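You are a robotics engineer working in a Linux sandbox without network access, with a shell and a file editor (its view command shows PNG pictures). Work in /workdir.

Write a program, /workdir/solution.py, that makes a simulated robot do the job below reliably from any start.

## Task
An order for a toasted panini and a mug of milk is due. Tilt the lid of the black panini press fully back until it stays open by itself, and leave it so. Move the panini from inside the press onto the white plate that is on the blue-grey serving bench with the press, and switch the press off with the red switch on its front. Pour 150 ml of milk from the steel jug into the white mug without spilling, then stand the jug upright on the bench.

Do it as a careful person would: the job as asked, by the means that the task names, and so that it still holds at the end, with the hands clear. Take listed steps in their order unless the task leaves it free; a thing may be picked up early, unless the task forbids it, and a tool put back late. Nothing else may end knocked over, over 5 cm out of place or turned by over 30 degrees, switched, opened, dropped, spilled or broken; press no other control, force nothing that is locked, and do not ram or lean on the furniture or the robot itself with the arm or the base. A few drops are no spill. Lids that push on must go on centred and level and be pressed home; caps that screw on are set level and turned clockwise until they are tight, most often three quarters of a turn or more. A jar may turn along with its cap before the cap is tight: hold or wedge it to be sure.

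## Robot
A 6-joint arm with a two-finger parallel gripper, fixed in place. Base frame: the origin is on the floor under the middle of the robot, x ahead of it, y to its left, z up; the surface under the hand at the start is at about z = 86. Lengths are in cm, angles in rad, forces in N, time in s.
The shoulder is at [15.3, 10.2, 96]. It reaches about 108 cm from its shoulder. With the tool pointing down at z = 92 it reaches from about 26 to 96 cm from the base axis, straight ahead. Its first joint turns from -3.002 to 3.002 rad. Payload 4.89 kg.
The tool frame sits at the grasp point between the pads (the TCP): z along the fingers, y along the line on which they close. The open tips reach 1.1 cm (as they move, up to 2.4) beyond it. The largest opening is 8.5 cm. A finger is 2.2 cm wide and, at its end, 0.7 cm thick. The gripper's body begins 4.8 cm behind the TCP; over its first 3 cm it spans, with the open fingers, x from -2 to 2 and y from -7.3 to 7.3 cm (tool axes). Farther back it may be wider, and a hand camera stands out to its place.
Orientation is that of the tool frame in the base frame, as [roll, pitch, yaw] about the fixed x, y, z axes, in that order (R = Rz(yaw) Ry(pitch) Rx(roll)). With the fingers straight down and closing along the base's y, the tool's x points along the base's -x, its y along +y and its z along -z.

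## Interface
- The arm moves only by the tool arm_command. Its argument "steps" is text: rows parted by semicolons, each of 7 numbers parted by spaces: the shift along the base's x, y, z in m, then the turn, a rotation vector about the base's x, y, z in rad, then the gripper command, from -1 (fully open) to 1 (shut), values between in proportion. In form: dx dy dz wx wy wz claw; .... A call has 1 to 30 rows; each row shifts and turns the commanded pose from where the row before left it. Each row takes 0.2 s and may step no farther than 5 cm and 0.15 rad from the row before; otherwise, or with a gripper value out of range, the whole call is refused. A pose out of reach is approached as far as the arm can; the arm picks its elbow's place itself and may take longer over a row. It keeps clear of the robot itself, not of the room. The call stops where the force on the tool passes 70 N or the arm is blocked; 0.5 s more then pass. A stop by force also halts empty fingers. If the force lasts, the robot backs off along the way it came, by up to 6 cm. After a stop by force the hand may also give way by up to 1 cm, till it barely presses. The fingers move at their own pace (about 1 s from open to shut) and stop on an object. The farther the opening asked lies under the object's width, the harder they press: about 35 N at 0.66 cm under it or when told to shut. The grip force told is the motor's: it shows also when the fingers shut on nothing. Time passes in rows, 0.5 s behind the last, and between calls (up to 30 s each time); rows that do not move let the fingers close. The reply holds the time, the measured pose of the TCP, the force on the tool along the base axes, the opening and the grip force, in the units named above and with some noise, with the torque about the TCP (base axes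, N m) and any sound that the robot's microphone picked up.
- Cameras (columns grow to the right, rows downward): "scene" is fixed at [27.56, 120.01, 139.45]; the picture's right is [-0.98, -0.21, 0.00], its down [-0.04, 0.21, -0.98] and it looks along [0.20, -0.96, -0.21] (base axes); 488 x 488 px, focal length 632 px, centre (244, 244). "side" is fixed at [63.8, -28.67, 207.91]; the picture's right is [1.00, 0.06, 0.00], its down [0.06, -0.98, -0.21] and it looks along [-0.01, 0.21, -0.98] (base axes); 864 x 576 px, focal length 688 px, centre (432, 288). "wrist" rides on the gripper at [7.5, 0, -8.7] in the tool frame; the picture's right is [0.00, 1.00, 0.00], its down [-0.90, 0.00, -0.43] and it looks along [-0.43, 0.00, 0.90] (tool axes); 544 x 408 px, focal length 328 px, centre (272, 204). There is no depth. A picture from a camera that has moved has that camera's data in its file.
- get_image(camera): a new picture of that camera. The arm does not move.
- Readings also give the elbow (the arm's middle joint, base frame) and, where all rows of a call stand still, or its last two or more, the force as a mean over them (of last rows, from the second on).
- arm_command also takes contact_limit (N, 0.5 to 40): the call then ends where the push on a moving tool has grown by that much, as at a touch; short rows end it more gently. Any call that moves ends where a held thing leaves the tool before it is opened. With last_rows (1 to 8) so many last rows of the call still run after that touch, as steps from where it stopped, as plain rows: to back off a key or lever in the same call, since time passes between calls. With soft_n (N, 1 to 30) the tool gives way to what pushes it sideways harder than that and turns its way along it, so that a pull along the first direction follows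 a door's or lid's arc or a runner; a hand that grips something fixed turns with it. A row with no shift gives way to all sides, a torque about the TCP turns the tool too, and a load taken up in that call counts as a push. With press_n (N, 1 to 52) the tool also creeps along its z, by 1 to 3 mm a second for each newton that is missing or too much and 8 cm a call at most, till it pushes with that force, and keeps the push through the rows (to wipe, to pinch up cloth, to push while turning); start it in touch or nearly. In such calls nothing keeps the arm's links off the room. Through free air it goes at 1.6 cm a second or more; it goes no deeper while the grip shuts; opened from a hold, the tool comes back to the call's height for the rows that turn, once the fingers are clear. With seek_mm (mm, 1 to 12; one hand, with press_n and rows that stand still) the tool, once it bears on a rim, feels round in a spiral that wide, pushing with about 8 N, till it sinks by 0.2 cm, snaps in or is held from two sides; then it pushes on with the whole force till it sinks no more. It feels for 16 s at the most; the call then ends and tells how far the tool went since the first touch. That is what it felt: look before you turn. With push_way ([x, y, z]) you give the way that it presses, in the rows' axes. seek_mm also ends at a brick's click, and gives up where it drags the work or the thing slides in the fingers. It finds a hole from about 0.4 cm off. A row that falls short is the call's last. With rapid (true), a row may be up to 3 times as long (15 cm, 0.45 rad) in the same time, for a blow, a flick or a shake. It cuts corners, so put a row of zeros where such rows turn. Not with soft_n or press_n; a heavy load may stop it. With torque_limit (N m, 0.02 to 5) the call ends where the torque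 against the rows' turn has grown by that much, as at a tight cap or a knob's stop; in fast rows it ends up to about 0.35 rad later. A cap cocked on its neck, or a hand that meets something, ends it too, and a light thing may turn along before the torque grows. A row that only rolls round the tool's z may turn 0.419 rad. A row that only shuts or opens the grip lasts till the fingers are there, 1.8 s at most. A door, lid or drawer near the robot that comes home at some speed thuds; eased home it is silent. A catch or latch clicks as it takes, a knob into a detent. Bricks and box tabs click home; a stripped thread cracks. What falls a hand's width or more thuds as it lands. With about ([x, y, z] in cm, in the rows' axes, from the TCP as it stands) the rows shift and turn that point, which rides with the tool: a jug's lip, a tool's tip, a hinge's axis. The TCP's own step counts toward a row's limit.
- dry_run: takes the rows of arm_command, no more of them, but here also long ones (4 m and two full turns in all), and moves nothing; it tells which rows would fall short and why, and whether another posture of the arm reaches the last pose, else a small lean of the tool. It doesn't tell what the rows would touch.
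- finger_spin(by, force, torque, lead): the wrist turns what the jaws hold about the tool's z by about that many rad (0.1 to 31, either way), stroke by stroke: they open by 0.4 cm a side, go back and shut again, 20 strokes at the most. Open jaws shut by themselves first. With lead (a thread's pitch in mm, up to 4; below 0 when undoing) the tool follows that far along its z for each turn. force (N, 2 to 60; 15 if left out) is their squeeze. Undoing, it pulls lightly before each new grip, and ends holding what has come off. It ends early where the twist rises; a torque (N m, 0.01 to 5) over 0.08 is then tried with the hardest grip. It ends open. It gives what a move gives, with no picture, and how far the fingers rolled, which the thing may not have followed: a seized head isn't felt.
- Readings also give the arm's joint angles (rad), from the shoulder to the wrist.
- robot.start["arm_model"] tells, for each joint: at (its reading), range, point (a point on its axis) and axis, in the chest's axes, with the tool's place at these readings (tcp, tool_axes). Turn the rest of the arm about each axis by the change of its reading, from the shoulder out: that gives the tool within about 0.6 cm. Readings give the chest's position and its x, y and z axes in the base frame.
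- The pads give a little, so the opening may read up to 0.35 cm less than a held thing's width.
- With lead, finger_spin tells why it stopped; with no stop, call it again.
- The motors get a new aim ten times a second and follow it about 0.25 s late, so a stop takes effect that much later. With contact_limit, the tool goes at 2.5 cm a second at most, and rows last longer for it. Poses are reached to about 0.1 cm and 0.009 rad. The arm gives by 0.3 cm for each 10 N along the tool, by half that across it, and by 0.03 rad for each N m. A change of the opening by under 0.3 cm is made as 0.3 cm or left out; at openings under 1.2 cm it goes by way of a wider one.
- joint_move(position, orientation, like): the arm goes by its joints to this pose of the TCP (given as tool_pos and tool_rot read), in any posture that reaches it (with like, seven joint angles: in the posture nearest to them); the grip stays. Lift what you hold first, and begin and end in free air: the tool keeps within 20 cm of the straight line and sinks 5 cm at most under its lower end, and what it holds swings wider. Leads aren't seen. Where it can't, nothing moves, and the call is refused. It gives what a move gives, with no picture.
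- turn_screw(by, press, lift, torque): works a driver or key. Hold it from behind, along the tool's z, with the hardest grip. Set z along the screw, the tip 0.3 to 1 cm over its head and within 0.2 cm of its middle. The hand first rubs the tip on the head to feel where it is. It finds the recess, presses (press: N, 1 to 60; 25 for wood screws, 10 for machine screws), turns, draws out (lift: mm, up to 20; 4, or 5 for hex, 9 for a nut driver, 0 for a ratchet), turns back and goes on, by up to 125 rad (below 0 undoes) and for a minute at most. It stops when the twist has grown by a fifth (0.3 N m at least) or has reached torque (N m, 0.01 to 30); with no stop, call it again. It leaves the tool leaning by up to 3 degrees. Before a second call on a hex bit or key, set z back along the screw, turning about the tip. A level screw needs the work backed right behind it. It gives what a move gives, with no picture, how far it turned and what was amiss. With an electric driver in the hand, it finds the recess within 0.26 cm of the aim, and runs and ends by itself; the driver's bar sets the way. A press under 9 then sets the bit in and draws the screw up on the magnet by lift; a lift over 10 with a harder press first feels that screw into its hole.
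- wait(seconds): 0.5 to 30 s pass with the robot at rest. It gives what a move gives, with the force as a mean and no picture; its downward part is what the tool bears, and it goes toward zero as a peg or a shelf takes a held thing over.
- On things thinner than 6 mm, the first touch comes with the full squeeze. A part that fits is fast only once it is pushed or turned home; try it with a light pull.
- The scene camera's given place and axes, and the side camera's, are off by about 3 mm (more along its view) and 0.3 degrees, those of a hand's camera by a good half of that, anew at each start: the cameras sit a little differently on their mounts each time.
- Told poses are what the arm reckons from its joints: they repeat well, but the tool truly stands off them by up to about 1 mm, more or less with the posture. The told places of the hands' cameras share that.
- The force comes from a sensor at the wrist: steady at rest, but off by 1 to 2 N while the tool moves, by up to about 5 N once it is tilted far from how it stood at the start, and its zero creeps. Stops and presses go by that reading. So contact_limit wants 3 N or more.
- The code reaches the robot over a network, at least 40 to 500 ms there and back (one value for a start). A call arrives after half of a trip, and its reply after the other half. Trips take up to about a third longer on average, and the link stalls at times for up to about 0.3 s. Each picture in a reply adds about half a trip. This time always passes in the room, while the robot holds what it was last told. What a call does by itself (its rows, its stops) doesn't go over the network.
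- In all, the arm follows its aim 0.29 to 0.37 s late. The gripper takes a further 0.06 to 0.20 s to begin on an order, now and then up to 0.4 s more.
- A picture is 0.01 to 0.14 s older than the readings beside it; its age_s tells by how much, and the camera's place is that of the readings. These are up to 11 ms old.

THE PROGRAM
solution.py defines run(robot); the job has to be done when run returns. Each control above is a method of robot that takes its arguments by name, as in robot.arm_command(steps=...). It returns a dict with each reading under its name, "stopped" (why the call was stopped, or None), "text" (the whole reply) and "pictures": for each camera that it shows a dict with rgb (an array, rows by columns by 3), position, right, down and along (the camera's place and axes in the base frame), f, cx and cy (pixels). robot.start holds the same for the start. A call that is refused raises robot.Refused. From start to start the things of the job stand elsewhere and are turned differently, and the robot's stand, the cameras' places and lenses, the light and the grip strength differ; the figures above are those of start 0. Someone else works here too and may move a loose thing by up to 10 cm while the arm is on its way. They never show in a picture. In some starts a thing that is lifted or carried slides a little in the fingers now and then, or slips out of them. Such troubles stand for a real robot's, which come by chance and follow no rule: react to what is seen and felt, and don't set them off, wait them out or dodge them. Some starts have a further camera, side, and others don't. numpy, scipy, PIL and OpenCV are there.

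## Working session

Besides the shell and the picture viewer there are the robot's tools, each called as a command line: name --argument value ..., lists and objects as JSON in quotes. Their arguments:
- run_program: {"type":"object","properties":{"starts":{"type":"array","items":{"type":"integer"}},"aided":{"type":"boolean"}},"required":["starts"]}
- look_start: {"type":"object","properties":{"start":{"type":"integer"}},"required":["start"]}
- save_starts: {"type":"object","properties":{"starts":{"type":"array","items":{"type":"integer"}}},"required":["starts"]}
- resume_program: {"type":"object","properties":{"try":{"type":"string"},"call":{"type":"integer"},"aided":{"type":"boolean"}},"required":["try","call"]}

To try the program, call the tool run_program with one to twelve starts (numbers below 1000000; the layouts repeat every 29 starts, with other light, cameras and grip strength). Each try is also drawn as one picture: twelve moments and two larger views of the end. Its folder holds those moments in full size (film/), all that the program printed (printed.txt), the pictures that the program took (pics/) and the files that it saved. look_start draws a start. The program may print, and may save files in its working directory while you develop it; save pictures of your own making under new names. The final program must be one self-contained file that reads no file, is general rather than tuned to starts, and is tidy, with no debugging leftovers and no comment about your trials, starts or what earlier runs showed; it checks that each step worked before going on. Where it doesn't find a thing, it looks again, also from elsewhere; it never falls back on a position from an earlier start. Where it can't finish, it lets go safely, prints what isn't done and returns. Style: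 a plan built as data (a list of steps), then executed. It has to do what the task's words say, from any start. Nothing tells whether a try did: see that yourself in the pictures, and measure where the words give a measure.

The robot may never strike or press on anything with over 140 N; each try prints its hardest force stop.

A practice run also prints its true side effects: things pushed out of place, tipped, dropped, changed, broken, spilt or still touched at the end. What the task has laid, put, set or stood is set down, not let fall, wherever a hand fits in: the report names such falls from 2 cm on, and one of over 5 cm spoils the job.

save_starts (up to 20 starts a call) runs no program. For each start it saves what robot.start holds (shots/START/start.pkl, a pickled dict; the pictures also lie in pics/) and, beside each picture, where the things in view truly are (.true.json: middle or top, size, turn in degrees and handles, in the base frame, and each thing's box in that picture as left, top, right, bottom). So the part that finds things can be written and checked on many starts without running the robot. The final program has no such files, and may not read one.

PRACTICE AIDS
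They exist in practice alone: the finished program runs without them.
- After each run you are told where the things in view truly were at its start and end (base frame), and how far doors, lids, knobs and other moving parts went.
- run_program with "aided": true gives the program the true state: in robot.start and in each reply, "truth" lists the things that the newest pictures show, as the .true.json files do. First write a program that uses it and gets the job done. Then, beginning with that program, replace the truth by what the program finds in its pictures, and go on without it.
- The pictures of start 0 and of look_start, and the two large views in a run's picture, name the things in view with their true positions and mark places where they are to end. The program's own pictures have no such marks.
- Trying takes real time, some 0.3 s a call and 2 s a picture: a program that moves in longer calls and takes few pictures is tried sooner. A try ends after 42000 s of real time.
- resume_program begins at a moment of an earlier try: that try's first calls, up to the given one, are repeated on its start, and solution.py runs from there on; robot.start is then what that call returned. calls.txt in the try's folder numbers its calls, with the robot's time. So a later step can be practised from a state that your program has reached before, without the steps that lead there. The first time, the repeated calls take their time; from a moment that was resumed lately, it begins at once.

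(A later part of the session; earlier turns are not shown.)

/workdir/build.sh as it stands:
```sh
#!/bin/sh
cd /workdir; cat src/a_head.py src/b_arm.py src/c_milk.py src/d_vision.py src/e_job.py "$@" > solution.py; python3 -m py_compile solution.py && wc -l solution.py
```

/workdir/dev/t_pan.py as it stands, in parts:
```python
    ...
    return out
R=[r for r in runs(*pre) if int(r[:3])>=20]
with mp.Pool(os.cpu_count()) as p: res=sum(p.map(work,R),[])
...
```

```bash
cd /workdir && cat src/d_vision.py
```

```text
# ---------------------------------------------------------------- vision

def box_corners(xs, ys, zs):
    return np.array([[x, y, z] for x in xs for y in ys for z in zs], float)


def circle(radius, height, angles):
    """Points of a level circle, and their outward normals."""
    normals = np.column_stack([np.cos(angles), np.sin(angles), np.zeros(len(angles))])
    return np.reshape(radius, (-1, 1)) * normals + height * UP, normals


def around(count):
    return (np.arange(count) + 0.5) * 2 * np.pi / count - np.pi


def segment(start, end, normal, count):
    return np.linspace(start, end, count), np.tile(np.array(normal, float), (count, 1))


def joined(*outlines):
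    return tuple(np.vstack(part) for part in zip(*outlines))


def both_sides(*outlines):
    """The outlines together with their mirror images in y."""
    points, normals = joined(*outlines)
    return joined((points, normals), (points * [1, -1, 1], normals * [1, -1, 1]))


def jug_rim(angles):
    """The teardrop that the jug's rim makes, at angles from the spout."""
    near = [circle(np.interp(np.abs(a) / DEG, *JUG_RIM), JUG_HEIGHT, a)[0]
            for a in (angles - 0.03, angles, angles + 0.03)]
    normals = np.cross(near[2] - near[0], UP)
    return near[1], normals / np.linalg.norm(normals, axis=1, keepdims=True)


def on_lid(angle, outline):
    """An outline of the lid, given from the hinge, in the press's frame."""
    return HINGE + outline[0] @ turn(y=angle).T, outline[1] @ turn(y=angle).T


# Distance of the jug's rim from its axis, by degrees from the spout.
JUG_RIM = np.array([[0, 5, 10, 15, 20, 25, 30, 35, 45, 180],
                    [4.35, 4.3, 4.15, 3.96, 3.77, 3.63, 3.53, 3.47, 3.44, 3.44]])
JUG_MOUTH = Pose(JUG_HEIGHT * UP)
JUG_HANDLE_EDGES = both_sides(segment([-4.4, 0.7, 9.5], [-6.2, 0.7, 9.5], [0, 1, 0], 5),
                              segment([-6.6, 0.7, 9.2], [-7.6, 0.7, 8.2], [0, 1, 0], 4))
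FINGER_PADS = both_sides(segment([-1.1, FULL_OPENING / 2, -1.6], [-1.1, FULL_OPENING / 2, 0.6], [-1, 0, 0], 10),
                         segment([-0.7, FULL_OPENING / 2, 1.1], [0.7, FULL_OPENING / 2, 1.1], [0, 0, 1], 10))
MUG_HANDLE_TOP = segment([4.7, 0, 8.2], [6.8, 0, 7.6], [0, 1, 0], 6)
SHUT_PRESS = both_sides(on_lid(11.5 * DEG, segment([-21, 14.4, 4], [-10, 14.4, 4], [0, 1, 0], 8)),
                        segment([-30.15, 0.5, 14.4], [-30.15, 8, 14.4], [-1, 0, 0], 10),
                        segment([-29.7, 9.7, 14.3], [-28.6, 10.8, 14.3], [-0.7, 0.7, 0], 3),
                        segment([-27.2, 11.7, 14.2], [-25, 11.7, 13.8], [0, 1, 0], 4),
                        segment([-23.55, 12.2, 12.5], [-23.55, 13, 12.5], [-1, 0, 0], 2))
LID_UNDERSIDE = both_sides(segment([-22, 14, 1], [-4, 14, 1], [0, 1, 0], 12),
                           segment([-24.3, 1, 1], [-24.3, 13, 1], [-1, 0, 0], 4),
                           segment([-23.2, 1, 1], [-23.2, 13, 1], [-1, 0, 0], 4),
                           segment([-1.5, 8.5, 0], [-1.5, 13, 0], [1, 0, 0], 3))
PANINI_SIDES = both_sides(segment([-11, 3.1, 2], [11, 3.1, 2], [0, 1, 0], 12))
PANINI_OUTLINE = joined(PANINI_SIDES, both_sides(segment([13.5, 0.3, 2.7], [13.2, 1.6, 2.7], [1, 0, 0], 4),
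                                                 segment([-13.5, 0.3, 2.7], [-13.2, 1.6, 2.7], [-1, 0, 0], 4)))


class View:
    """A wrist picture that can be probed at points in space; hidden points give NaN."""

    def __init__(self, picture, tool, mount, width, held, grasp):
        self.tool = tool
        self.camera = tool @ mount
        self.focal, self.centre = picture['f'], np.array([picture['cx'], picture['cy']]) - 0.5
        self.rgb = cv2.GaussianBlur(np.asarray(picture['rgb'], np.float32), (0, 0), 0.7)
        red, green, blue = np.moveaxis(self.rgb, 2, 0)
        self.bare_shade = np.log(self.rgb.mean(axis=2) + 25)
        hidden = np.zeros(red.shape, np.uint8)
        for corners in self.hand_parts(width) + self.load_parts(held, grasp):
            cv2.fillConvexPoly(hidden, cv2.convexHull(self.pixels(tool(corners)).astype(np.int32)), 1)
        self.shade = np.where(hidden, np.nan, self.bare_shade).astype(np.float32)
        self.warmth = np.where(hidden, np.nan, (red - blue) / (red + blue + 80)).astype(np.float32)
        self.redness = np.where(hidden, np.nan, (red - green) / (red + green + 30)).astype(np.float32)
        self.crust = self.warmth - 2 * (self.redness - 0.22).clip(0)

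    @staticmethod
    def hand_parts(width):
        half, tip = width / 2, np.interp(width, [0, 5, FULL_OPENING], [2.7, 2.3, 1.4])
        parts = [box_corners((-1.4, 1.4), (half - 0.3, half + 1.7), (tip - 4.2, tip)),
                 np.vstack([box_corners((-2, 2), (half - 0.2, half + 3.4), (tip - 4.2, tip - 5)),
                            box_corners((-2, 2), (1.5, 7.3), (-6.0,))])]
        return parts + [part * [1, -1, 1] for part in parts]

    @staticmethod
    def load_parts(held, grasp):
        if held == 'panini':
            return [grasp(box_corners((-7, 7), (-3.3, 3.3), (0.5, 3.2)))]
        if held == 'jug':
            points, normals = jug_rim(around(36))
            return [grasp(np.vstack([points + 0.2 * normals, circle(JUG_RADIUS, 0, around(18))[0]]))]
        return []

    def pixels(self, points):
        local = (points - self.camera.pos.astype(np.float32)) @ self.camera.rot.astype(np.float32)
        return (self.focal * local[..., :2] / np.maximum(local[..., 2:], 0.5) + self.centre).astype(np.float32)

    def probe(self, image, points):
        """Values of an image where the points (rows by columns by 3) show."""
        return cv2.remap(image, self.pixels(points), None, cv2.INTER_LINEAR, borderValue=(np.nan,) * 4)


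# Judges give, for an outline laid at many poses, how well each of its points agrees with a view.

def across(view, image, place, outline, *offsets):
    points, normals = outline
    return [view.probe(image, place(points + offset * normals)) for offset in offsets]


def tint(points, image):
    return lambda view, place: view.probe(getattr(view, image), place(points))


def edge(outline, width, contrast, image='shade'):
    """Higher inside the outline than outside; a negative contrast asks for the opposite."""
    def judge(view, place):
        inner, outer = across(view, getattr(view, image), place, outline, -width, width)
        return np.tanh((inner - outer) / contrast)
    return judge


def ridge(outline, width, contrast):
    """Brighter on the outline than on both sides of it."""
    def judge(view, place):
        inner, middle, outer = across(view, view.shade, place, outline, -width, 0, width)
        return np.tanh((middle - np.maximum(inner, outer)) / contrast)
    return judge


def seam(outline, width, contrast, image='shade'):
    """Changing across the outline, in whichever way, more than along it."""
    sideways = (outline[0], np.cross(outline[1], UP))

    def judge(view, place):
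        inner, middle, outer = across(view, getattr(view, image), place, outline, -width, 0, width)
        back, ahead = across(view, getattr(view, image), place, sideways, -width, width)
        return (np.tanh((np.abs(middle - inner) + np.abs(middle - outer)) / contrast)
                - np.tanh((np.abs(middle - back) + np.abs(middle - ahead)) / contrast))
    return judge


def streak(outline, width, contrast):
    """A thin line or an edge of any kind, also on what the hand holds."""
    def judge(view, place):
        steps = np.abs(np.diff(across(view, view.bare_shade, place, outline, *np.linspace(-width, width, 5)), axis=0))
        return np.tanh(np.tensordot([0.3, 0.5, 0.5, 0.3], steps, 1) / contrast)
    return judge


def agreement(views, judges, base, changes, share):
    """Mean verdict for each change (shift, rotation vector) of a pose; at least a share must be in view."""
    scores = []
    for chunk in np.array_split(changes, len(changes) // 4000 + 1):
        rots = (base.rot @ Rotation.from_rotvec(chunk[:, 3:]).as_matrix()).transpose(0, 2, 1).astype(np.float32)
        origins = base(chunk[:, :3])[:, None].astype(np.float32)

        def place(points):
            return points.astype(np.float32) @ rots + origins

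        verdicts = np.hstack([judge(view, place) for view in views for judge in judges])
        seen = np.isfinite(verdicts).sum(axis=1)
        scores.append(np.nansum(verdicts, axis=1) / np.maximum(seen, share * verdicts.shape[1] / len(views)))
    return np.concatenate(scores)


def grid(spans, steps):
    ranges = [np.arange(-round(span / step), round(span / step) + 1) * step if step else [0.0]
              for span, step in zip(spans, steps)]
    return np.stack(np.meshgrid(*ranges, indexing='ij'), axis=-1).reshape(-1, 6)


def changed(pose, change):
    return pose @ Pose(change[:3], turn(*change[3:]))


def fit(views, judges, guess, spans, steps, share=0.7, halvings=3):
    """The pose near a guess that agrees best with the views, and its score.

    Spans and steps are for x, y, z and the turns about them, in the guess's frame."""
    changes = grid(spans, steps)
    for level in range(2 * halvings + 1):
        scores = agreement(views, judges, guess, changes, share)
        best = changes[np.argmax(scores)]
        finer = np.array(steps) / 2 ** (level // 2 + 1)
        changes = best + grid(finer, finer)
    return changed(guess, best), float(scores.max())


def flat(x, y, yaw=0.0):
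    return (x, y, 0.0, 0.0, 0.0, yaw)


def candidates(views, judges, near, reach, step, share, count=4):
    """The best places on the bench, well apart, for a round outline."""
    changes = grid(flat(min(reach, 26.0), reach), flat(step, step))
    base = standing(*near.pos[:2])
    scores = agreement(views, judges, base, changes, share)
    found = []
    for _ in range(count):
        best = changes[np.argmax(scores)]
        found.append(changed(base, best))
        scores[np.hypot(*(changes - best)[:, :2].T) < 2.5] = -np.inf
    return found


def pixel_size(views, place):
    """How many cm a pixel covers at a place, in the nearest view."""
    return min(np.linalg.norm(view.camera.pos - place) / view.focal for view in views)


def finger_offset(view):
    """How far the open fingers show off their true place, in the tool frame; None if they do not show."""
    pose = view.tool
    for width, span in ((0.3, 0.8), (0.12, 0.25)):
        pose, score = fit([view], [edge(FINGER_PADS, width, -0.6, 'bare_shade')], pose,
                          (span, span, span, 0, 0, 0), (span / 8, span / 8, span / 8, 0, 0, 0), halvings=2)
    return (view.tool.inverse() @ pose).pos if score > 0.55 else None


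def find_plate(views, near, reach, things):
    rim = circle(PLATE_RADIUS - 0.05, PLATE_HEIGHT - 0.1, around(48))
    share = 0.3 if len(views) == 1 else 0.7
    fits = [fit(views, [edge(rim, 0.25, 0.5)], place, flat(0.6, 0.6), flat(0.2, 0.2), share)
            for place in candidates(views, [edge(rim, 0.6, 0.5)], near, reach, 0.6, share)]
    return best_of(fits, 0.55)


def mug_judges(count):
    return [ridge(circle((MUG_RADIUS + MUG_BORE) / 2, MUG_HEIGHT - 0.1, around(count)), 0.45, 0.12),
            edge(circle(MUG_RADIUS, MUG_HEIGHT - 0.2, around(count)), 0.25, 0.3)]


def find_mug(views, near, reach, things):
    share = 0.35 if len(views) == 1 else 0.7
    mug = best_of([fit(views, mug_judges(72), place, flat(0.3, 0.3), flat(0.1, 0.1), share)
                   for place in candidates(views, mug_judges(24), near, reach, 0.3, share)], 0.33)
    if mug is None:
        return None
    turned, score = fit(views, [ridge(MUG_HANDLE_TOP, 1.1, 0.3)], mug,
                        flat(0, 0, np.pi), flat(0, 0, 4 * DEG), halvings=1)
    return turned if score > 0.5 else Pose(mug.pos, near.rot)


def jug_judges(width):
    rim = jug_rim(around(48))
    return [seam(rim, width, 0.4), edge(rim, 0.3, 0.04, 'warmth'), seam(JUG_HANDLE_EDGES, 0.25, 0.4)]


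def find_jug(views, near, reach, things):
    ring = circle(JUG_RIM[1, -1], JUG_HEIGHT, around(24))
    coarse = [seam(ring, 0.3, 0.3), edge(ring, 0.5, 0.04, 'warmth')]
    fine = jug_judges(max(0.15, 1.6 * pixel_size(views, near.pos + JUG_HEIGHT * UP)))
    mouth = [tint(circle(2.0, JUG_HEIGHT, around(12))[0], 'warmth')]
    fits = []
    for place in candidates(views, coarse, near, reach, 0.3, 0.7, count=6):
        colour = agreement(views, mouth, place, np.zeros((1, 6)), 0.5)
        if colour[0] < 0.22 and ('mug' not in things or place.distance(things['mug']) > MUG_RADIUS + JUG_RADIUS - 1):
            fits.append(fit(views, fine, place, flat(0.6, 0.6, np.pi), flat(0.12, 0.12, 5 * DEG)))
    return best_of(fits, 0.35)


def find_press(views, near, reach, things):
    bar = near @ Pose([-BAR_REACH, 0, 0])
    outline = (SHUT_PRESS[0] + [BAR_REACH, 0, 0], SHUT_PRESS[1])
    bar, _ = fit(views, [edge(outline, 0.9, -0.25)], bar,
                 flat(reach, reach, 10 * DEG), flat(0.6, 0.6, 5 * DEG), halvings=1)
    bar, score = fit(views, [edge(outline, 0.25, -0.3)], bar, flat(0.8, 0.8, 3 * DEG), flat(0.1, 0.1, 0.5 * DEG))
    return best_of([(bar @ Pose([BAR_REACH, 0, 0]), score)], 0.4)


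def lid_angle(view, press):
    """How far the raised lid is tilted back, or None if its underside does not show."""
    def score(angle):
        judges = [edge(on_lid(angle, LID_UNDERSIDE), 0.4, -0.3)]
        return fit([view], judges, press, (0, 1, 0.6, 0, 0, 0), (0, 0.2, 0.2, 0, 0, 0), halvings=0)[1]

    return best_of([(angle, score(angle)) for angle in np.arange(60, 111, 2) * DEG], 0.35)


def find_switch(view, press):
    """Pose of the red rocker, or None, and whether the lamp beside it is lit."""
    face = box_corners((-0.4, 0, 0.4), (-0.45, 0, 0.45), (0,))
    judges = [tint(face, 'redness'), edge(circle(0.75, 0, around(12)), 0.3, 0.3, 'redness')]
    rocker = best_of([fit([view], judges, press @ Pose(SWITCH), flat(2.5, 1.5), flat(0.1, 0.1), halvings=0)], 0.25)
    if rocker is None:
        return None, False
    spread = np.arange(-0.6, 0.61, 0.1)
    glow = view.probe(view.rgb[..., 0], rocker(LAMP - SWITCH + box_corners(spread, spread, (0,)))[None])
    return rocker, bool(np.nanmax(glow) > 120)


def support_height(place, things):
    """Height over the bench of what a panini at this place lies on."""
    if np.all(np.abs(things['press'].inverse()(place.pos) - GRILL_MIDDLE)[:2] < GRILL_HALVES):
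        return GRILL_MIDDLE[2]
    return PLATE_WELL if place.distance(things['plate']) < PLATE_RADIUS else 0.0


def find_panini(views, near, reach, things):
    fits = []
    for height in (0.0, PLATE_WELL, GRILL_MIDDLE[2]):
        pose, spans = standing(*near.pos[:2], near.yaw, height), flat(reach, reach, 50 * DEG)
        for width, step in ((1.2, 1.0), (0.8, 0.5), (0.5, 0.3)):
            pose, score = fit(views, [edge(PANINI_OUTLINE, width, 0.12, 'crust')], pose,
                              spans, flat(step, step, 5 * step * DEG), halvings=2)
            spans = flat(2.0, 1.5, 5 * DEG)
        # It may have come to rest on something else, but that has to show clearly in its size.
        fits.append((pose, score - 0.15 * (height != support_height(pose, things))))
    return best_of(fits, 0.4)


def fallen_panini(views, near):
    """Where a panini is that may rest on other things, from views of both its sides; its slant is left out."""
    half = PANINI_HEIGHT / 2
    whole, sides = ([edge((points - half * UP, normals), width, 0.12, 'crust')]
                    for (points, normals), width in ((PANINI_OUTLINE, 0.8), (PANINI_SIDES, 0.4)))
    steps = (0, 0.15, 0.25, 15 * DEG, 2 * DEG, 1.5 * DEG)
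    fits = []
    for height in range(6):
        middle, _ = fit(views, whole, standing(*near.pos[:2], near.yaw, height + half),
                        (3, 1.5, 0, 35 * DEG, 8 * DEG, 3 * DEG), (1, 0.5, 0, 35 * DEG, 4 * DEG, 3 * DEG), halvings=1)
        middle, score = fit(views, sides, middle, steps, steps, halvings=1)
        fits.append((standing(*middle.pos[:2], middle.yaw, max(0.0, middle.pos[2] - half - BENCH)), score))
    return best_of(fits, 0.4)


def lies_at(view, panini):
    """Whether both long sides of the panini show where they should."""
    judges = [edge(PANINI_OUTLINE, 0.8, 0.12, 'crust')]
    return fit([view], judges, panini, flat(0, 0.5), flat(0, 0.25), 0.4, halvings=0)[1] > 0.65


def cheese_side(view, panini):
    """The long side of the panini along which cheese shows: 1 for +y, -1 for -y, 0 if that is not clear."""
    along, outward = np.arange(-12, 12.1, 0.25), np.arange(1.6, 3.7, 0.08)
    yellow = []
    for side in (1, -1):
        strip = box_corners(along, side * outward, (PANINI_HEIGHT / 2,)).reshape(len(along), -1, 3)
        red, green, blue = np.moveaxis(view.probe(view.rgb, panini(strip)), 2, 0)
        yellow.append(np.mean(np.max((2 * green - red - blue) / (green + 60), axis=1)))
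    return np.sign(yellow[0] - yellow[1]) if abs(yellow[0] - yellow[1]) > 0.03 else 0


def held_rim(count, width):
    """Judges for the rim of the held jug, from the middle of its mouth; points lie closer at the spout."""
    points, normals = jug_rim(around(count) - 0.25 * np.sin(around(count)))
    return [streak((points - JUG_MOUTH.pos, normals), width, 0.25)]


def seated_jug(view, seat):
    """The jug's pose in the tool frame if its rim shows close by this seat, else None."""
    steps = np.array([0.1, 0.1, 0.15, 0, 0, 3 * DEG])
    mouth, _ = fit([view], held_rim(72, 0.14), view.tool @ seat @ JUG_MOUTH,
                   (0.8, 0.5, 0.9, 0, 0, 12 * DEG), steps, 0.5, halvings=0)
    mouth, score = fit([view], held_rim(120, 0.07), mouth, 1.5 * steps, steps / 2, 0.5)
    return best_of([(view.tool.inverse() @ mouth @ JUG_MOUTH.inverse(), score)], 0.6)


def loose_jug(view, seat):
    """The jug's pose in the tool frame, however it has slid and swung from its first seat, or None."""
    pads = view.tool @ seat @ Pose(JUG_HELD_AT * UP)

    def weighed(mouth, score):
        # A sideways shift looks much like a swing, but it only comes with a slide.
        aside, _, below = mouth.inverse()(pads.pos)
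        slide = max(0.0, JUG_HEIGHT - JUG_HELD_AT + below)
        return mouth, score - 0.015 * (aside / (0.1 + 0.25 * slide)) ** 2

    fits, coarse, fine = [], held_rim(72, 0.16), held_rim(120, 0.08)
    for swing_angle in np.arange(-56, 29, 2.8) * DEG:
        mouth = pads @ Pose(rot=turn(y=swing_angle)) @ Pose(2.4 * UP)
        for spans, steps in (((1.2, 0, 2.0, 0, 0, 18 * DEG), (0.15, 0, 0.25, 0, 0, 18 * DEG)),
                             ((0.2, 0, 0.3, 0, 0, 16 * DEG), (0.1, 0, 0.15, 0, 0, 4 * DEG))):
            mouth, score = fit([view], coarse, mouth, spans, steps, 0.5, halvings=0)
        fits.append(weighed(mouth, score))
    steps = np.array([0.05, 0.05, 0.1, 0, 0, 2 * DEG])
    mouth = best_of([weighed(*fit([view], fine, mouth, 2 * steps, steps, 0.5, halvings=1))
                     for mouth, _ in sorted(fits, key=lambda item: -item[1])[:6]], 0.4)
    return mouth and view.tool.inverse() @ mouth @ JUG_MOUTH.inverse()


def wall_lines(view, vessel, near, levels):
    """For each level, how clear a line runs there on the vessel's far inner wall; None if it does not show."""
    rim = [streak(jug_rim(around(96)), 0.12, 0.25)] if vessel == 'jug' else [
        ridge(circle((MUG_RADIUS + MUG_BORE) / 2, MUG_HEIGHT - 0.1, around(96)), 0.35, 0.12),
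        edge(circle(MUG_RADIUS, MUG_HEIGHT - 0.2, around(96)), 0.12, 0.3)]
    pose = best_of([fit([view], rim, near, (0.7, 0.7, 0.6, 0, 0, 0), (0.1, 0.1, 0.2, 0, 0, 0), halvings=4)], 0.4)
    if pose is None:
        return None
    away = -pose.inverse()(view.camera.pos)
    arc = np.arctan2(away[1], away[0]) + np.linspace(-50, 50, 81) * DEG
    wall = view.probe(view.bare_shade, pose([circle(bore(vessel, level), level, arc)[0] for level in levels]))
    slope = np.gradient(cv2.blur(wall, (9, 1)), levels, axis=0)
    return np.tanh(np.abs(slope) / 0.6).mean(axis=1)


def milk_in(vessel, views, near, least, most):
    """Millilitres in a standing vessel, between two bounds, or None if too few views show it."""
    levels = np.arange(0.2, 8.0, 0.02)
    lines = [found for found in (wall_lines(view, vessel, near, levels) for view in views) if found is not None]
    if len(lines) < 2:
        return None
    clarity = np.nansum(lines, axis=0)
    amounts = np.array([milk_under(vessel, level * UP) for level in levels])
    band = np.argmax(gaussian_filter1d(clarity, 7) * (amounts >= least) * (amounts <= most))
    if vessel == 'jug':
        return float(amounts[band])
    # On white china only the band's upper edge is sharp, and that lies a meniscus over the level.
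    top = band + np.argmin(gaussian_filter1d(clarity, 7, order=1)[band:band + 25])
    return milk_under(vessel, (levels[top] - MENISCUS) * UP)


FINDERS = {'press': find_press, 'plate': find_plate, 'mug': find_mug, 'jug': find_jug, 'panini': find_panini}
```

```bash
cd /workdir && cat dev/pic.py | head -30 && nproc && ./build.sh && time timeout 560 python3 dev/t_pan.py 2>&1 | tail -80
```

```text
exec(open('/workdir/dev/env.py').read())
exec(open('src/e_job.py').read())
import json
from PIL import Image
def picture(f):
    j=json.load(open(f)); P={k:(np.array(v) if isinstance(v,list) else v) for k,v in j.items()}
    P['rgb']=np.array(Image.open(f.replace('.json','.png')).convert('RGB')); return P
def as_view(P,width=8.5):
    cam=Pose(P['position'],np.column_stack([P['right'],P['down'],P['along']])); m=Pose(CAMERA_PLACE,CAMERA_AXES)
    return View(P,cam@m.inverse(),m,width,None,Pose())
2
1590 solution.py
053_start140:42 locate:panini<straddle [ 58.5 -20.7  86.   73.4] [ 58.8 -19.7  86.   73.9] [ 58.6 -20.5  87.2  75. ]
053_start140:43 straddle_panini<take_p [ 58.1 -23.4  86.   70.1] [ 59.2 -17.7  86.   76.7] [ 58.6 -20.5  87.2  75. ]
053_start140:45 locate:panini<straddle [ 58.9 -18.8  86.   72.7] [ 59.4 -17.6  86.   79.7] [ 58.6 -20.5  87.2  75. ]
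053_start140:47 locate:panini<straddle [ 59.1 -20.8  86.   72.9] [ 58.8 -20.   86.   75.8] [ 58.6 -20.5  87.2  75. ]
053_start141:16 locate:panini<straddle [ 70.6 -29.7  86.   88. ] [ 70.8 -30.6  87.8  87. ] [ 70.9 -30.4  87.6  86. ]
053_start141:17 straddle_panini<take_p [ 70.4 -33.1  86.   88.3] [ 70.7 -31.5  87.8  86.6] [ 70.9 -30.4  87.6  86. ]
053_start144:17 straddle_panini<take_p [ 59.2 -30.9  86.   95.7] [ 59.4 -28.5  87.8  93.9] [ 59.6 -30.7  87.8  92. ]
053_start144:21 straddle_panini<take_p [ 59.3 -31.   86.   95.7] [ 59.4 -28.4  87.8  92.7] [ 59.6 -30.7  87.8  92. ]
053_start144:24 locate:panini<straddle [ 59.3 -30.3  86.   92.9] [ 59.5 -29.4  87.8  92.6] [ 59.6 -30.7  87.8  92. ]
053_start144:25 straddle_panini<take_p [ 59.2 -30.9  86.   95.5] [ 59.4 -28.4  87.8  93.9] [ 59.6 -30.7  87.8  92. ]
053_start145:21 locate:panini<straddle [ 87.8 -16.4  86.   90. ] [ 88.5 -14.8  91.8  85.9] [ 88.7 -14.7  91.9  85. ]
053_start145:22 straddle_panini<take_p [ 88.9 -10.3  91.8  86.3] [ 88.6 -14.7  91.8  86.2] [ 88.7 -14.7  91.9  85. ]
053_start148:16 locate:panini<straddle [ 68.7 -26.7  86.   75.1] [ 68.8 -26.9  87.8  75.3] [ 69.1 -26.3  87.2  76. ]
053_start148:18 straddle_panini<take_p [ 69.3 -27.2  86.   79.2] [ 68.2 -28.9  87.8  75.4] [ 69.1 -26.3  87.2  76. ]
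053_start148:22 straddle_panini<take_p [ 69.2 -27.3  86.   79.2] [ 68.1 -29.   87.8  74.8] [ 69.1 -26.3  87.2  76. ]
053_start148:26 straddle_panini<take_p [ 69.2 -27.3  86.   79.2] [ 68.1 -29.3  87.8  75.3] [ 69.1 -26.3  87.2  76. ]
053_start148:30 straddle_panini<take_p [ 69.2 -27.3  86.   79.2] [ 68.1 -29.3  87.8  74.9] [ 69.1 -26.3  87.2  76. ]
053_start148:34 straddle_panini<take_p [ 69.3 -27.3  86.   79.2] [ 68.1 -29.   87.8  74.7] [ 69.1 -26.3  87.2  76. ]
053_start148:38 straddle_panini<take_p [ 69.3 -27.3  86.   79.2] [ 68.1 -29.   87.8  74.9] [ 69.1 -26.3  87.2  76. ]
053_start148:42 straddle_panini<take_p [ 69.2 -27.4  86.   79.1] [ 68.2 -29.1  87.8  74.7] [ 69.1 -26.3  87.2  76. ]
053_start149:16 locate:panini<straddle [ 75.7 -26.   86.   97.3] [ 75.8 -26.4  87.8  95.6] [ 75.4 -25.8  87.1 -82. ]
053_start149:17 locate:panini<straddle [ 75.6 -25.9  86.   97.9] [ 75.7 -26.5  87.8  97.1] [ 75.4 -25.8  87.1 -82. ]
053_start149:18 straddle_panini<take_p [ 76.1 -29.2  86.   97.8] [ 75.7 -26.8  87.8  97.1] [ 75.4 -25.8  87.1 -82. ]
053_start150:19 locate:panini<straddle [ 72.8 -28.2  86.   97.1] [ 69.5 -29.4  91.8  81.9] [ 70.2 -28.2  88.4  80. ]
053_start150:20 locate:panini<straddle [ 75.9 -38.4  86.    2. ] [ 69.9 -28.8  87.8  80.1] [ 70.2 -28.2  88.4  80. ]
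053_start150:47 locate:panini<straddle [ 66.4 -25.5  86.   42.2] [ 65.3 -26.6  87.8  42.5] [ 65.  -26.9  87.2  41. ]
053_start150:48 locate:panini<straddle [ 66.4 -25.5  86.   41.6] [ 65.4 -26.4  87.8  42.6] [ 65.  -26.9  87.2  41. ]
053_start150:49 straddle_panini<take_p [ 67.1 -24.6  86.   44.1] [ 65.8 -25.9  87.8  41.6] [ 65.  -26.9  87.2  41. ]
054_start140:19 straddle_panini<take_p [ 63.2 -17.1  86.   96. ] [ 63.5 -19.2  86.   98.3] [ 63.5 -18.6  86.9  97. ]
054_start140:32 straddle_panini<take_p [ 64.1 -22.5  86.   94.8] [ 63.7 -18.8  86.   96.5] [ 63.7 -18.7  86.9  96. ]
054_start140:38 straddle_panini<take_p [ 64.1 -23.2  86.   94.4] [ 63.6 -18.5  86.   97. ] [ 63.7 -18.7  86.9  96. ]
054_start140:44 straddle_panini<take_p [ 63.7 -18.1  86.   93.7] [ 63.4 -17.5  86.   95.4] [ 63.7 -18.7  86.9  96. ]
054_start140:49 straddle_panini<take_p [ 63.5 -14.4  86.   91.6] [ 63.6 -19.1  86.   96.1] [ 63.7 -18.7  86.9  96. ]
054_start144:16 locate:panini<size_up_ [ 69.6 -27.3  86.   71.2] [ 68.2 -28.8  91.8  70.8] [ 69.5 -27.5  87.6  70. ]
054_start144:18 locate:panini<size_up_ [ 69.6 -26.4  86.   70.3] [ 68.3 -30.5  91.8  70.2] [ 69.5 -27.5  87.6  70. ]
054_start144:20 locate:panini<size_up_ [ 69.5 -26.4  86.   70.8] [ 69.  -28.1  87.8  70.3] [ 69.5 -27.5  87.6  70. ]
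054_start144:23 straddle_panini<take_p [ 69.9 -25.6  86.   71.3] [ 69.3 -27.9  87.8  71.4] [ 69.5 -27.5  87.6  70. ]
054_start150:19 straddle_panini<take_p [ 69.9 -23.1  86.   97.6] [ 70.4 -27.   87.8  95.6] [ 70.2 -23.   87.6  97. ]
054_start150:21 locate:panini<size_up_ [ 69.8 -21.5  86.   97.5] [ 70.2 -24.8  91.8  97.1] [ 70.2 -23.   87.6  97. ]
054_start150:22 locate:panini<size_up_ [ 70.  -22.9  86.   97.4] [ 70.2 -24.7  91.8  96.8] [ 70.2 -23.   87.6  97. ]
054_start150:25 straddle_panini<take_p [ 69.6 -23.6  86.  101.2] [ 70.4 -27.   87.8  95.2] [ 70.2 -23.   87.6  97. ]
054_start150:27 locate:panini<size_up_ [ 69.8 -21.6  86.   97.5] [ 70.3 -24.8  91.8  97.1] [ 70.2 -23.   87.6  97. ]
054_start150:28 locate:panini<size_up_ [ 70.  -23.   86.   97.6] [ 70.2 -24.7  91.8  96.9] [ 70.2 -23.   87.6  97. ]
054_start150:31 straddle_panini<take_p [ 69.8 -23.   86.   97.6] [ 70.4 -27.   87.8  95.6] [ 70.2 -23.   87.6  97. ]
054_start150:34 locate:panini<size_up_ [ 70.  -22.8  86.   98.8] [ 70.4 -24.4  91.8  99.1] [ 70.3 -22.9  87.6  98. ]
054_start150:37 straddle_panini<take_p [ 70.  -22.7  86.   99.6] [ 70.7 -26.7  87.8  97.9] [ 70.3 -22.9  87.6  98. ]
054_start150:39 locate:panini<size_up_ [ 70.1 -22.5  86.   99.1] [ 70.4 -23.9  91.8  99. ] [ 70.3 -22.9  87.6  98. ]
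054_start150:40 locate:panini<size_up_ [ 70.1 -22.8  86.   98.9] [ 70.4 -24.5  91.8  99.2] [ 70.3 -22.9  87.6  98. ]
054_start150:43 straddle_panini<take_p [ 70.  -22.6  86.   99.5] [ 70.7 -26.7  87.8  97.6] [ 70.3 -22.9  87.6  98. ]
054_start155:16 locate:panini<size_up_ [ 74.6 -27.7  86.   96.4] [ 74.8 -28.3  87.8  96.8] [ 74.8 -27.5  87.2  95. ]
054_start155:56 locate:panini<size_up_ [ 75.3 -28.   86.  102.3] [ 75.3 -28.1  87.8 103. ] [ 75.4 -27.7  87.1 101. ]
054_start155:60 locate:panini<size_up_ [ 75.3 -28.   86.  102.4] [ 75.4 -28.1  87.8 103.4] [ 75.4 -27.7  87.1 101. ]
054_start156:80 straddle_panini<take_p [ 58.9 -32.8  86.   82.3] [ 59.  -33.4  86.   81.2] [ 59.4 -31.9  86.8 -98. ]
055_start155:1 locate:panini<size_up_ [ 74.6 -27.7  86.   96.7] [ 74.8 -28.3  87.8  96.7] [ 74.8 -27.5  87.2  95. ]
055_start155:4 straddle_panini<take_p [ 74.7 -28.1  86.   97.1] [ 75.  -30.1  87.8  97.7] [ 74.8 -27.5  87.2  95. ]
055_start155:6 locate:panini<size_up_ [ 74.7 -28.1  86.   96.9] [ 74.8 -28.1  87.8  96.5] [ 74.8 -27.5  87.2  95. ]
055_start155:7 locate:panini<size_up_ [ 74.6 -27.7  86.   96.6] [ 74.8 -28.2  87.8  96.6] [ 74.8 -27.5  87.2  95. ]
055_start155:10 straddle_panini<take_p [ 74.7 -28.   86.   97.2] [ 74.8 -30.   87.8  96.1] [ 74.8 -27.5  87.2  95. ]
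055_start155:12 locate:panini<size_up_ [ 74.6 -28.1  86.   96.7] [ 74.7 -28.   87.8  96.7] [ 74.8 -27.5  87.2  95. ]
055_start155:13 locate:panini<size_up_ [ 74.6 -27.7  86.   96.9] [ 74.8 -28.2  87.8  96.5] [ 74.8 -27.5  87.2  95. ]
055_start155:16 straddle_panini<take_p [ 74.7 -28.1  86.   97.2] [ 75.1 -30.2  87.8  97.7] [ 74.8 -27.5  87.2  95. ]
055_start155:19 locate:panini<size_up_ [ 74.6 -28.1  86.   96.9] [ 74.8 -28.   87.8  96.2] [ 74.8 -27.5  87.2  95. ]
055_start155:20 locate:panini<size_up_ [ 74.7 -27.7  86.   96.5] [ 74.8 -28.2  87.8  96.7] [ 74.8 -27.5  87.2  95. ]
055_start155:23 straddle_panini<take_p [ 75.1 -32.7  86.   96.7] [ 75.  -30.8  87.8  97.9] [ 74.8 -27.5  87.2  95. ]
055_start155:25 locate:panini<size_up_ [ 72.5 -27.4  86.   92. ] [ 72.5 -27.9  87.8  92.6] [ 72.6 -27.1  87.2  91. ]
055_start155:28 straddle_panini<take_p [ 72.5 -32.1  86.   91.4] [ 72.5 -31.4  87.8  89.1] [ 72.6 -27.1  87.2  91. ]
055_start155:31 locate:panini<size_up_ [ 72.5 -27.4  86.   91.2] [ 72.5 -27.9  87.8  92. ] [ 72.6 -27.1  87.2  91. ]
055_start155:34 straddle_panini<take_p [ 72.4 -27.6  86.   91.1] [ 72.6 -31.1  87.8  92.7] [ 72.6 -27.1  87.2  91. ]
055_start155:37 locate:panini<size_up_ [ 72.4 -27.8  86.   91.2] [ 72.5 -28.   87.8  91.7] [ 72.6 -27.1  87.2  91. ]
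055_start155:40 straddle_panini<take_p [ 72.5 -27.7  86.   91. ] [ 72.4 -30.7  87.8  91.5] [ 72.6 -27.1  87.2  91. ]
055_start155:43 locate:panini<size_up_ [ 72.3 -27.3  86.   93.7] [ 72.4 -27.9  87.8  94.1] [ 72.4 -27.1  87.2  93. ]
055_start155:46 straddle_panini<take_p [ 72.3 -27.7  86.   93. ] [ 72.6 -31.8  87.8  93.4] [ 72.4 -27.1  87.2  93. ]
057_start140:1 locate:panini<size_up_ [ 62.6 -12.6  86.   95.7] [ 63.4 -19.1  86.   96.2] [ 63.5 -18.6  86.9  97. ]
057_start140:4 straddle_panini<take_p [ 63.1 -17.7  86.   96.6] [ 63.3 -18.3  86.   97.6] [ 63.5 -18.6  86.9  97. ]
057_start140:8 locate:panini<size_up_ [ 63.6 -16.8  86.   96.4] [ 63.8 -18.4  86.   98.9] [ 63.8 -18.5  86.9  97. ]
057_start140:11 straddle_panini<take_p [ 63.8 -19.3  86.   97.7] [ 63.9 -20.3  86.   95.5] [ 63.8 -18.5  86.9  97. ]
057_start140:17 straddle_panini<take_p [ 64.1 -23.3  86.   98.2] [ 63.2 -17.1  86.   96.3] [ 63.6 -18.4  86.9  97. ]
057_start140:19 locate:panini<size_up_ [ 62.8 -12.4  86.   95.7] [ 63.6 -19.1  86.   96.3] [ 63.6 -18.4  86.9  97. ]
057_start140:23 straddle_panini<take_p [ 64.1 -22.8  86.   97.4] [ 63.2 -17.   86.   96.3] [ 63.6 -18.4  86.9  97. ]
same 601
real	2m17.574s
user	3m58.832s
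sys	0m18.770s
```

```bash
cd /workdir && sed 's/if int(r\[:3\])>=20\]/if 20<=int(r[:3])<=52]/' dev/t_pan.py > dev/t_pan2.py && timeout 560 python3 dev/t_pan2.py 2>&1 | tail -60; ls runs | sed 's/_.*//' | sort | uniq -c | tail -14
```

```text
375 views; time 0.1993872667948405
051_start178:2 locate:panini<straddle None [ 86.6 -21.3  91.8  95.7] [ 86.9 -21.2  91.9  95. ]
051_start178:3 straddle_panini<take_p [ 88.9 -31.4  86.   91.1] [ 87.  -21.5  91.8  96. ] [ 86.9 -21.2  91.9  95. ]
051_start178:5 locate:panini<straddle None [ 86.6 -21.3  91.8  96.1] [ 86.9 -21.2  91.9  95. ]
051_start178:6 locate:panini<straddle [ 86.1 -15.5  91.8  96.4] [ 86.7 -21.2  91.8  96.1] [ 86.9 -21.2  91.9  95. ]
051_start178:7 straddle_panini<take_p None [ 86.7 -18.9  91.8  96.9] [ 86.9 -21.2  91.9  95. ]
051_start178:9 locate:panini<straddle [ 86.1 -18.2  91.8  94.2] [ 86.6 -21.3  91.8  96.2] [ 86.9 -21.2  91.9  95. ]
051_start178:10 locate:panini<straddle [ 86.  -15.5  91.8  96.6] [ 86.6 -21.2  91.8  96. ] [ 86.9 -21.2  91.9  95. ]
051_start178:11 straddle_panini<take_p None [ 86.8 -18.9  91.8  96.5] [ 86.9 -21.2  91.9  95. ]
051_start178:13 locate:panini<straddle [ 86.2 -18.1  91.8  95. ] [ 86.6 -21.3  91.8  96.2] [ 86.9 -21.2  91.9  95. ]
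051_start178:14 locate:panini<straddle [ 86.1 -15.7  91.8  94.9] [ 86.7 -21.2  91.8  96.4] [ 86.9 -21.2  91.9  95. ]
051_start178:15 straddle_panini<take_p [ 89.  -31.4  86.   91.1] [ 87.  -21.4  91.8  95.9] [ 86.9 -21.2  91.9  95. ]
051_start178:17 locate:panini<straddle [ 86.2 -18.2  91.8  94.4] [ 86.6 -21.3  91.8  96.4] [ 86.9 -21.2  91.9  95. ]
051_start178:18 locate:panini<straddle [ 86.  -15.5  91.8  96.2] [ 86.6 -21.3  91.8  95.4] [ 86.9 -21.2  91.9  95. ]
051_start178:19 straddle_panini<take_p None [ 87.  -21.6  91.8  95.5] [ 86.9 -21.2  91.9  95. ]
051_start178:21 locate:panini<straddle [ 86.2 -18.2  91.8  94.2] [ 86.6 -21.3  91.8  95.9] [ 86.9 -21.2  91.9  95. ]
051_start178:22 locate:panini<straddle [ 86.1 -15.6  91.8  95.7] [ 86.7 -21.3  91.8  95.6] [ 86.9 -21.2  91.9  95. ]
051_start178:23 straddle_panini<take_p None [ 87.  -21.4  91.8  96.5] [ 86.9 -21.2  91.9  95. ]
051_start178:25 locate:panini<straddle [ 86.2 -18.1  91.8  94.5] [ 86.6 -21.4  91.8  95.8] [ 86.9 -21.2  91.9  95. ]
051_start178:26 locate:panini<straddle [ 86.1 -15.7  91.8  95. ] [ 86.7 -21.3  91.8  95.8] [ 86.9 -21.2  91.9  95. ]
051_start178:27 straddle_panini<take_p None [ 87.  -21.4  91.8  96.4] [ 86.9 -21.2  91.9  95. ]
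051_start178:29 locate:panini<straddle None [ 86.6 -21.4  91.8  95.5] [ 86.9 -21.2  91.9  95. ]
051_start178:30 locate:panini<straddle [ 86.1 -16.1  91.8  95.8] [ 86.7 -21.4  91.8  95.8] [ 86.9 -21.2  91.9  95. ]
051_start178:31 straddle_panini<take_p [ 88.9 -31.5  86.   91.8] [ 87.  -21.5  91.8  96.2] [ 86.9 -21.2  91.9  95. ]
051_start178:33 locate:panini<straddle [ 86.2 -18.2  91.8  94.5] [ 86.6 -21.3  91.8  95.9] [ 86.9 -21.2  91.9  95. ]
051_start178:34 locate:panini<straddle [ 86.1 -16.1  91.8  95.8] [ 86.6 -21.2  91.8  96.2] [ 86.9 -21.2  91.9  95. ]
051_start178:35 straddle_panini<take_p None [ 87.  -21.5  91.8  96.1] [ 86.9 -21.2  91.9  95. ]
052_start178:2 locate:panini<straddle None [ 86.6 -21.2  91.8  96.2] [ 86.9 -21.2  91.9  95. ]
052_start178:3 straddle_panini<take_p [ 89.  -31.4  86.   91.4] [ 86.9 -21.5  91.8  96.2] [ 86.9 -21.2  91.9  95. ]
052_start178:5 locate:panini<straddle None [ 86.6 -21.3  91.8  95.9] [ 86.9 -21.2  91.9  95. ]
052_start178:6 locate:panini<straddle [ 86.  -15.5  91.8  96.5] [ 86.7 -21.3  91.8  95.9] [ 86.9 -21.2  91.9  95. ]
052_start178:7 straddle_panini<take_p None [ 87.  -21.5  91.8  96.1] [ 86.9 -21.2  91.9  95. ]
052_start178:9 locate:panini<straddle None [ 86.7 -21.3  91.8  96. ] [ 86.9 -21.2  91.9  95. ]
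052_start178:10 locate:panini<straddle [ 86.1 -15.5  91.8  96. ] [ 86.7 -21.2  91.8  96. ] [ 86.9 -21.2  91.9  95. ]
052_start178:11 straddle_panini<take_p None [ 86.8 -18.9  91.8  96.1] [ 86.9 -21.2  91.9  95. ]
same 341
      1 044
     12 045
      8 046
      1 047
      1 048
      1 049
     12 050
      1 051
      1 052
     12 053
     10 054
      1 055
      1 056
      1 057
```

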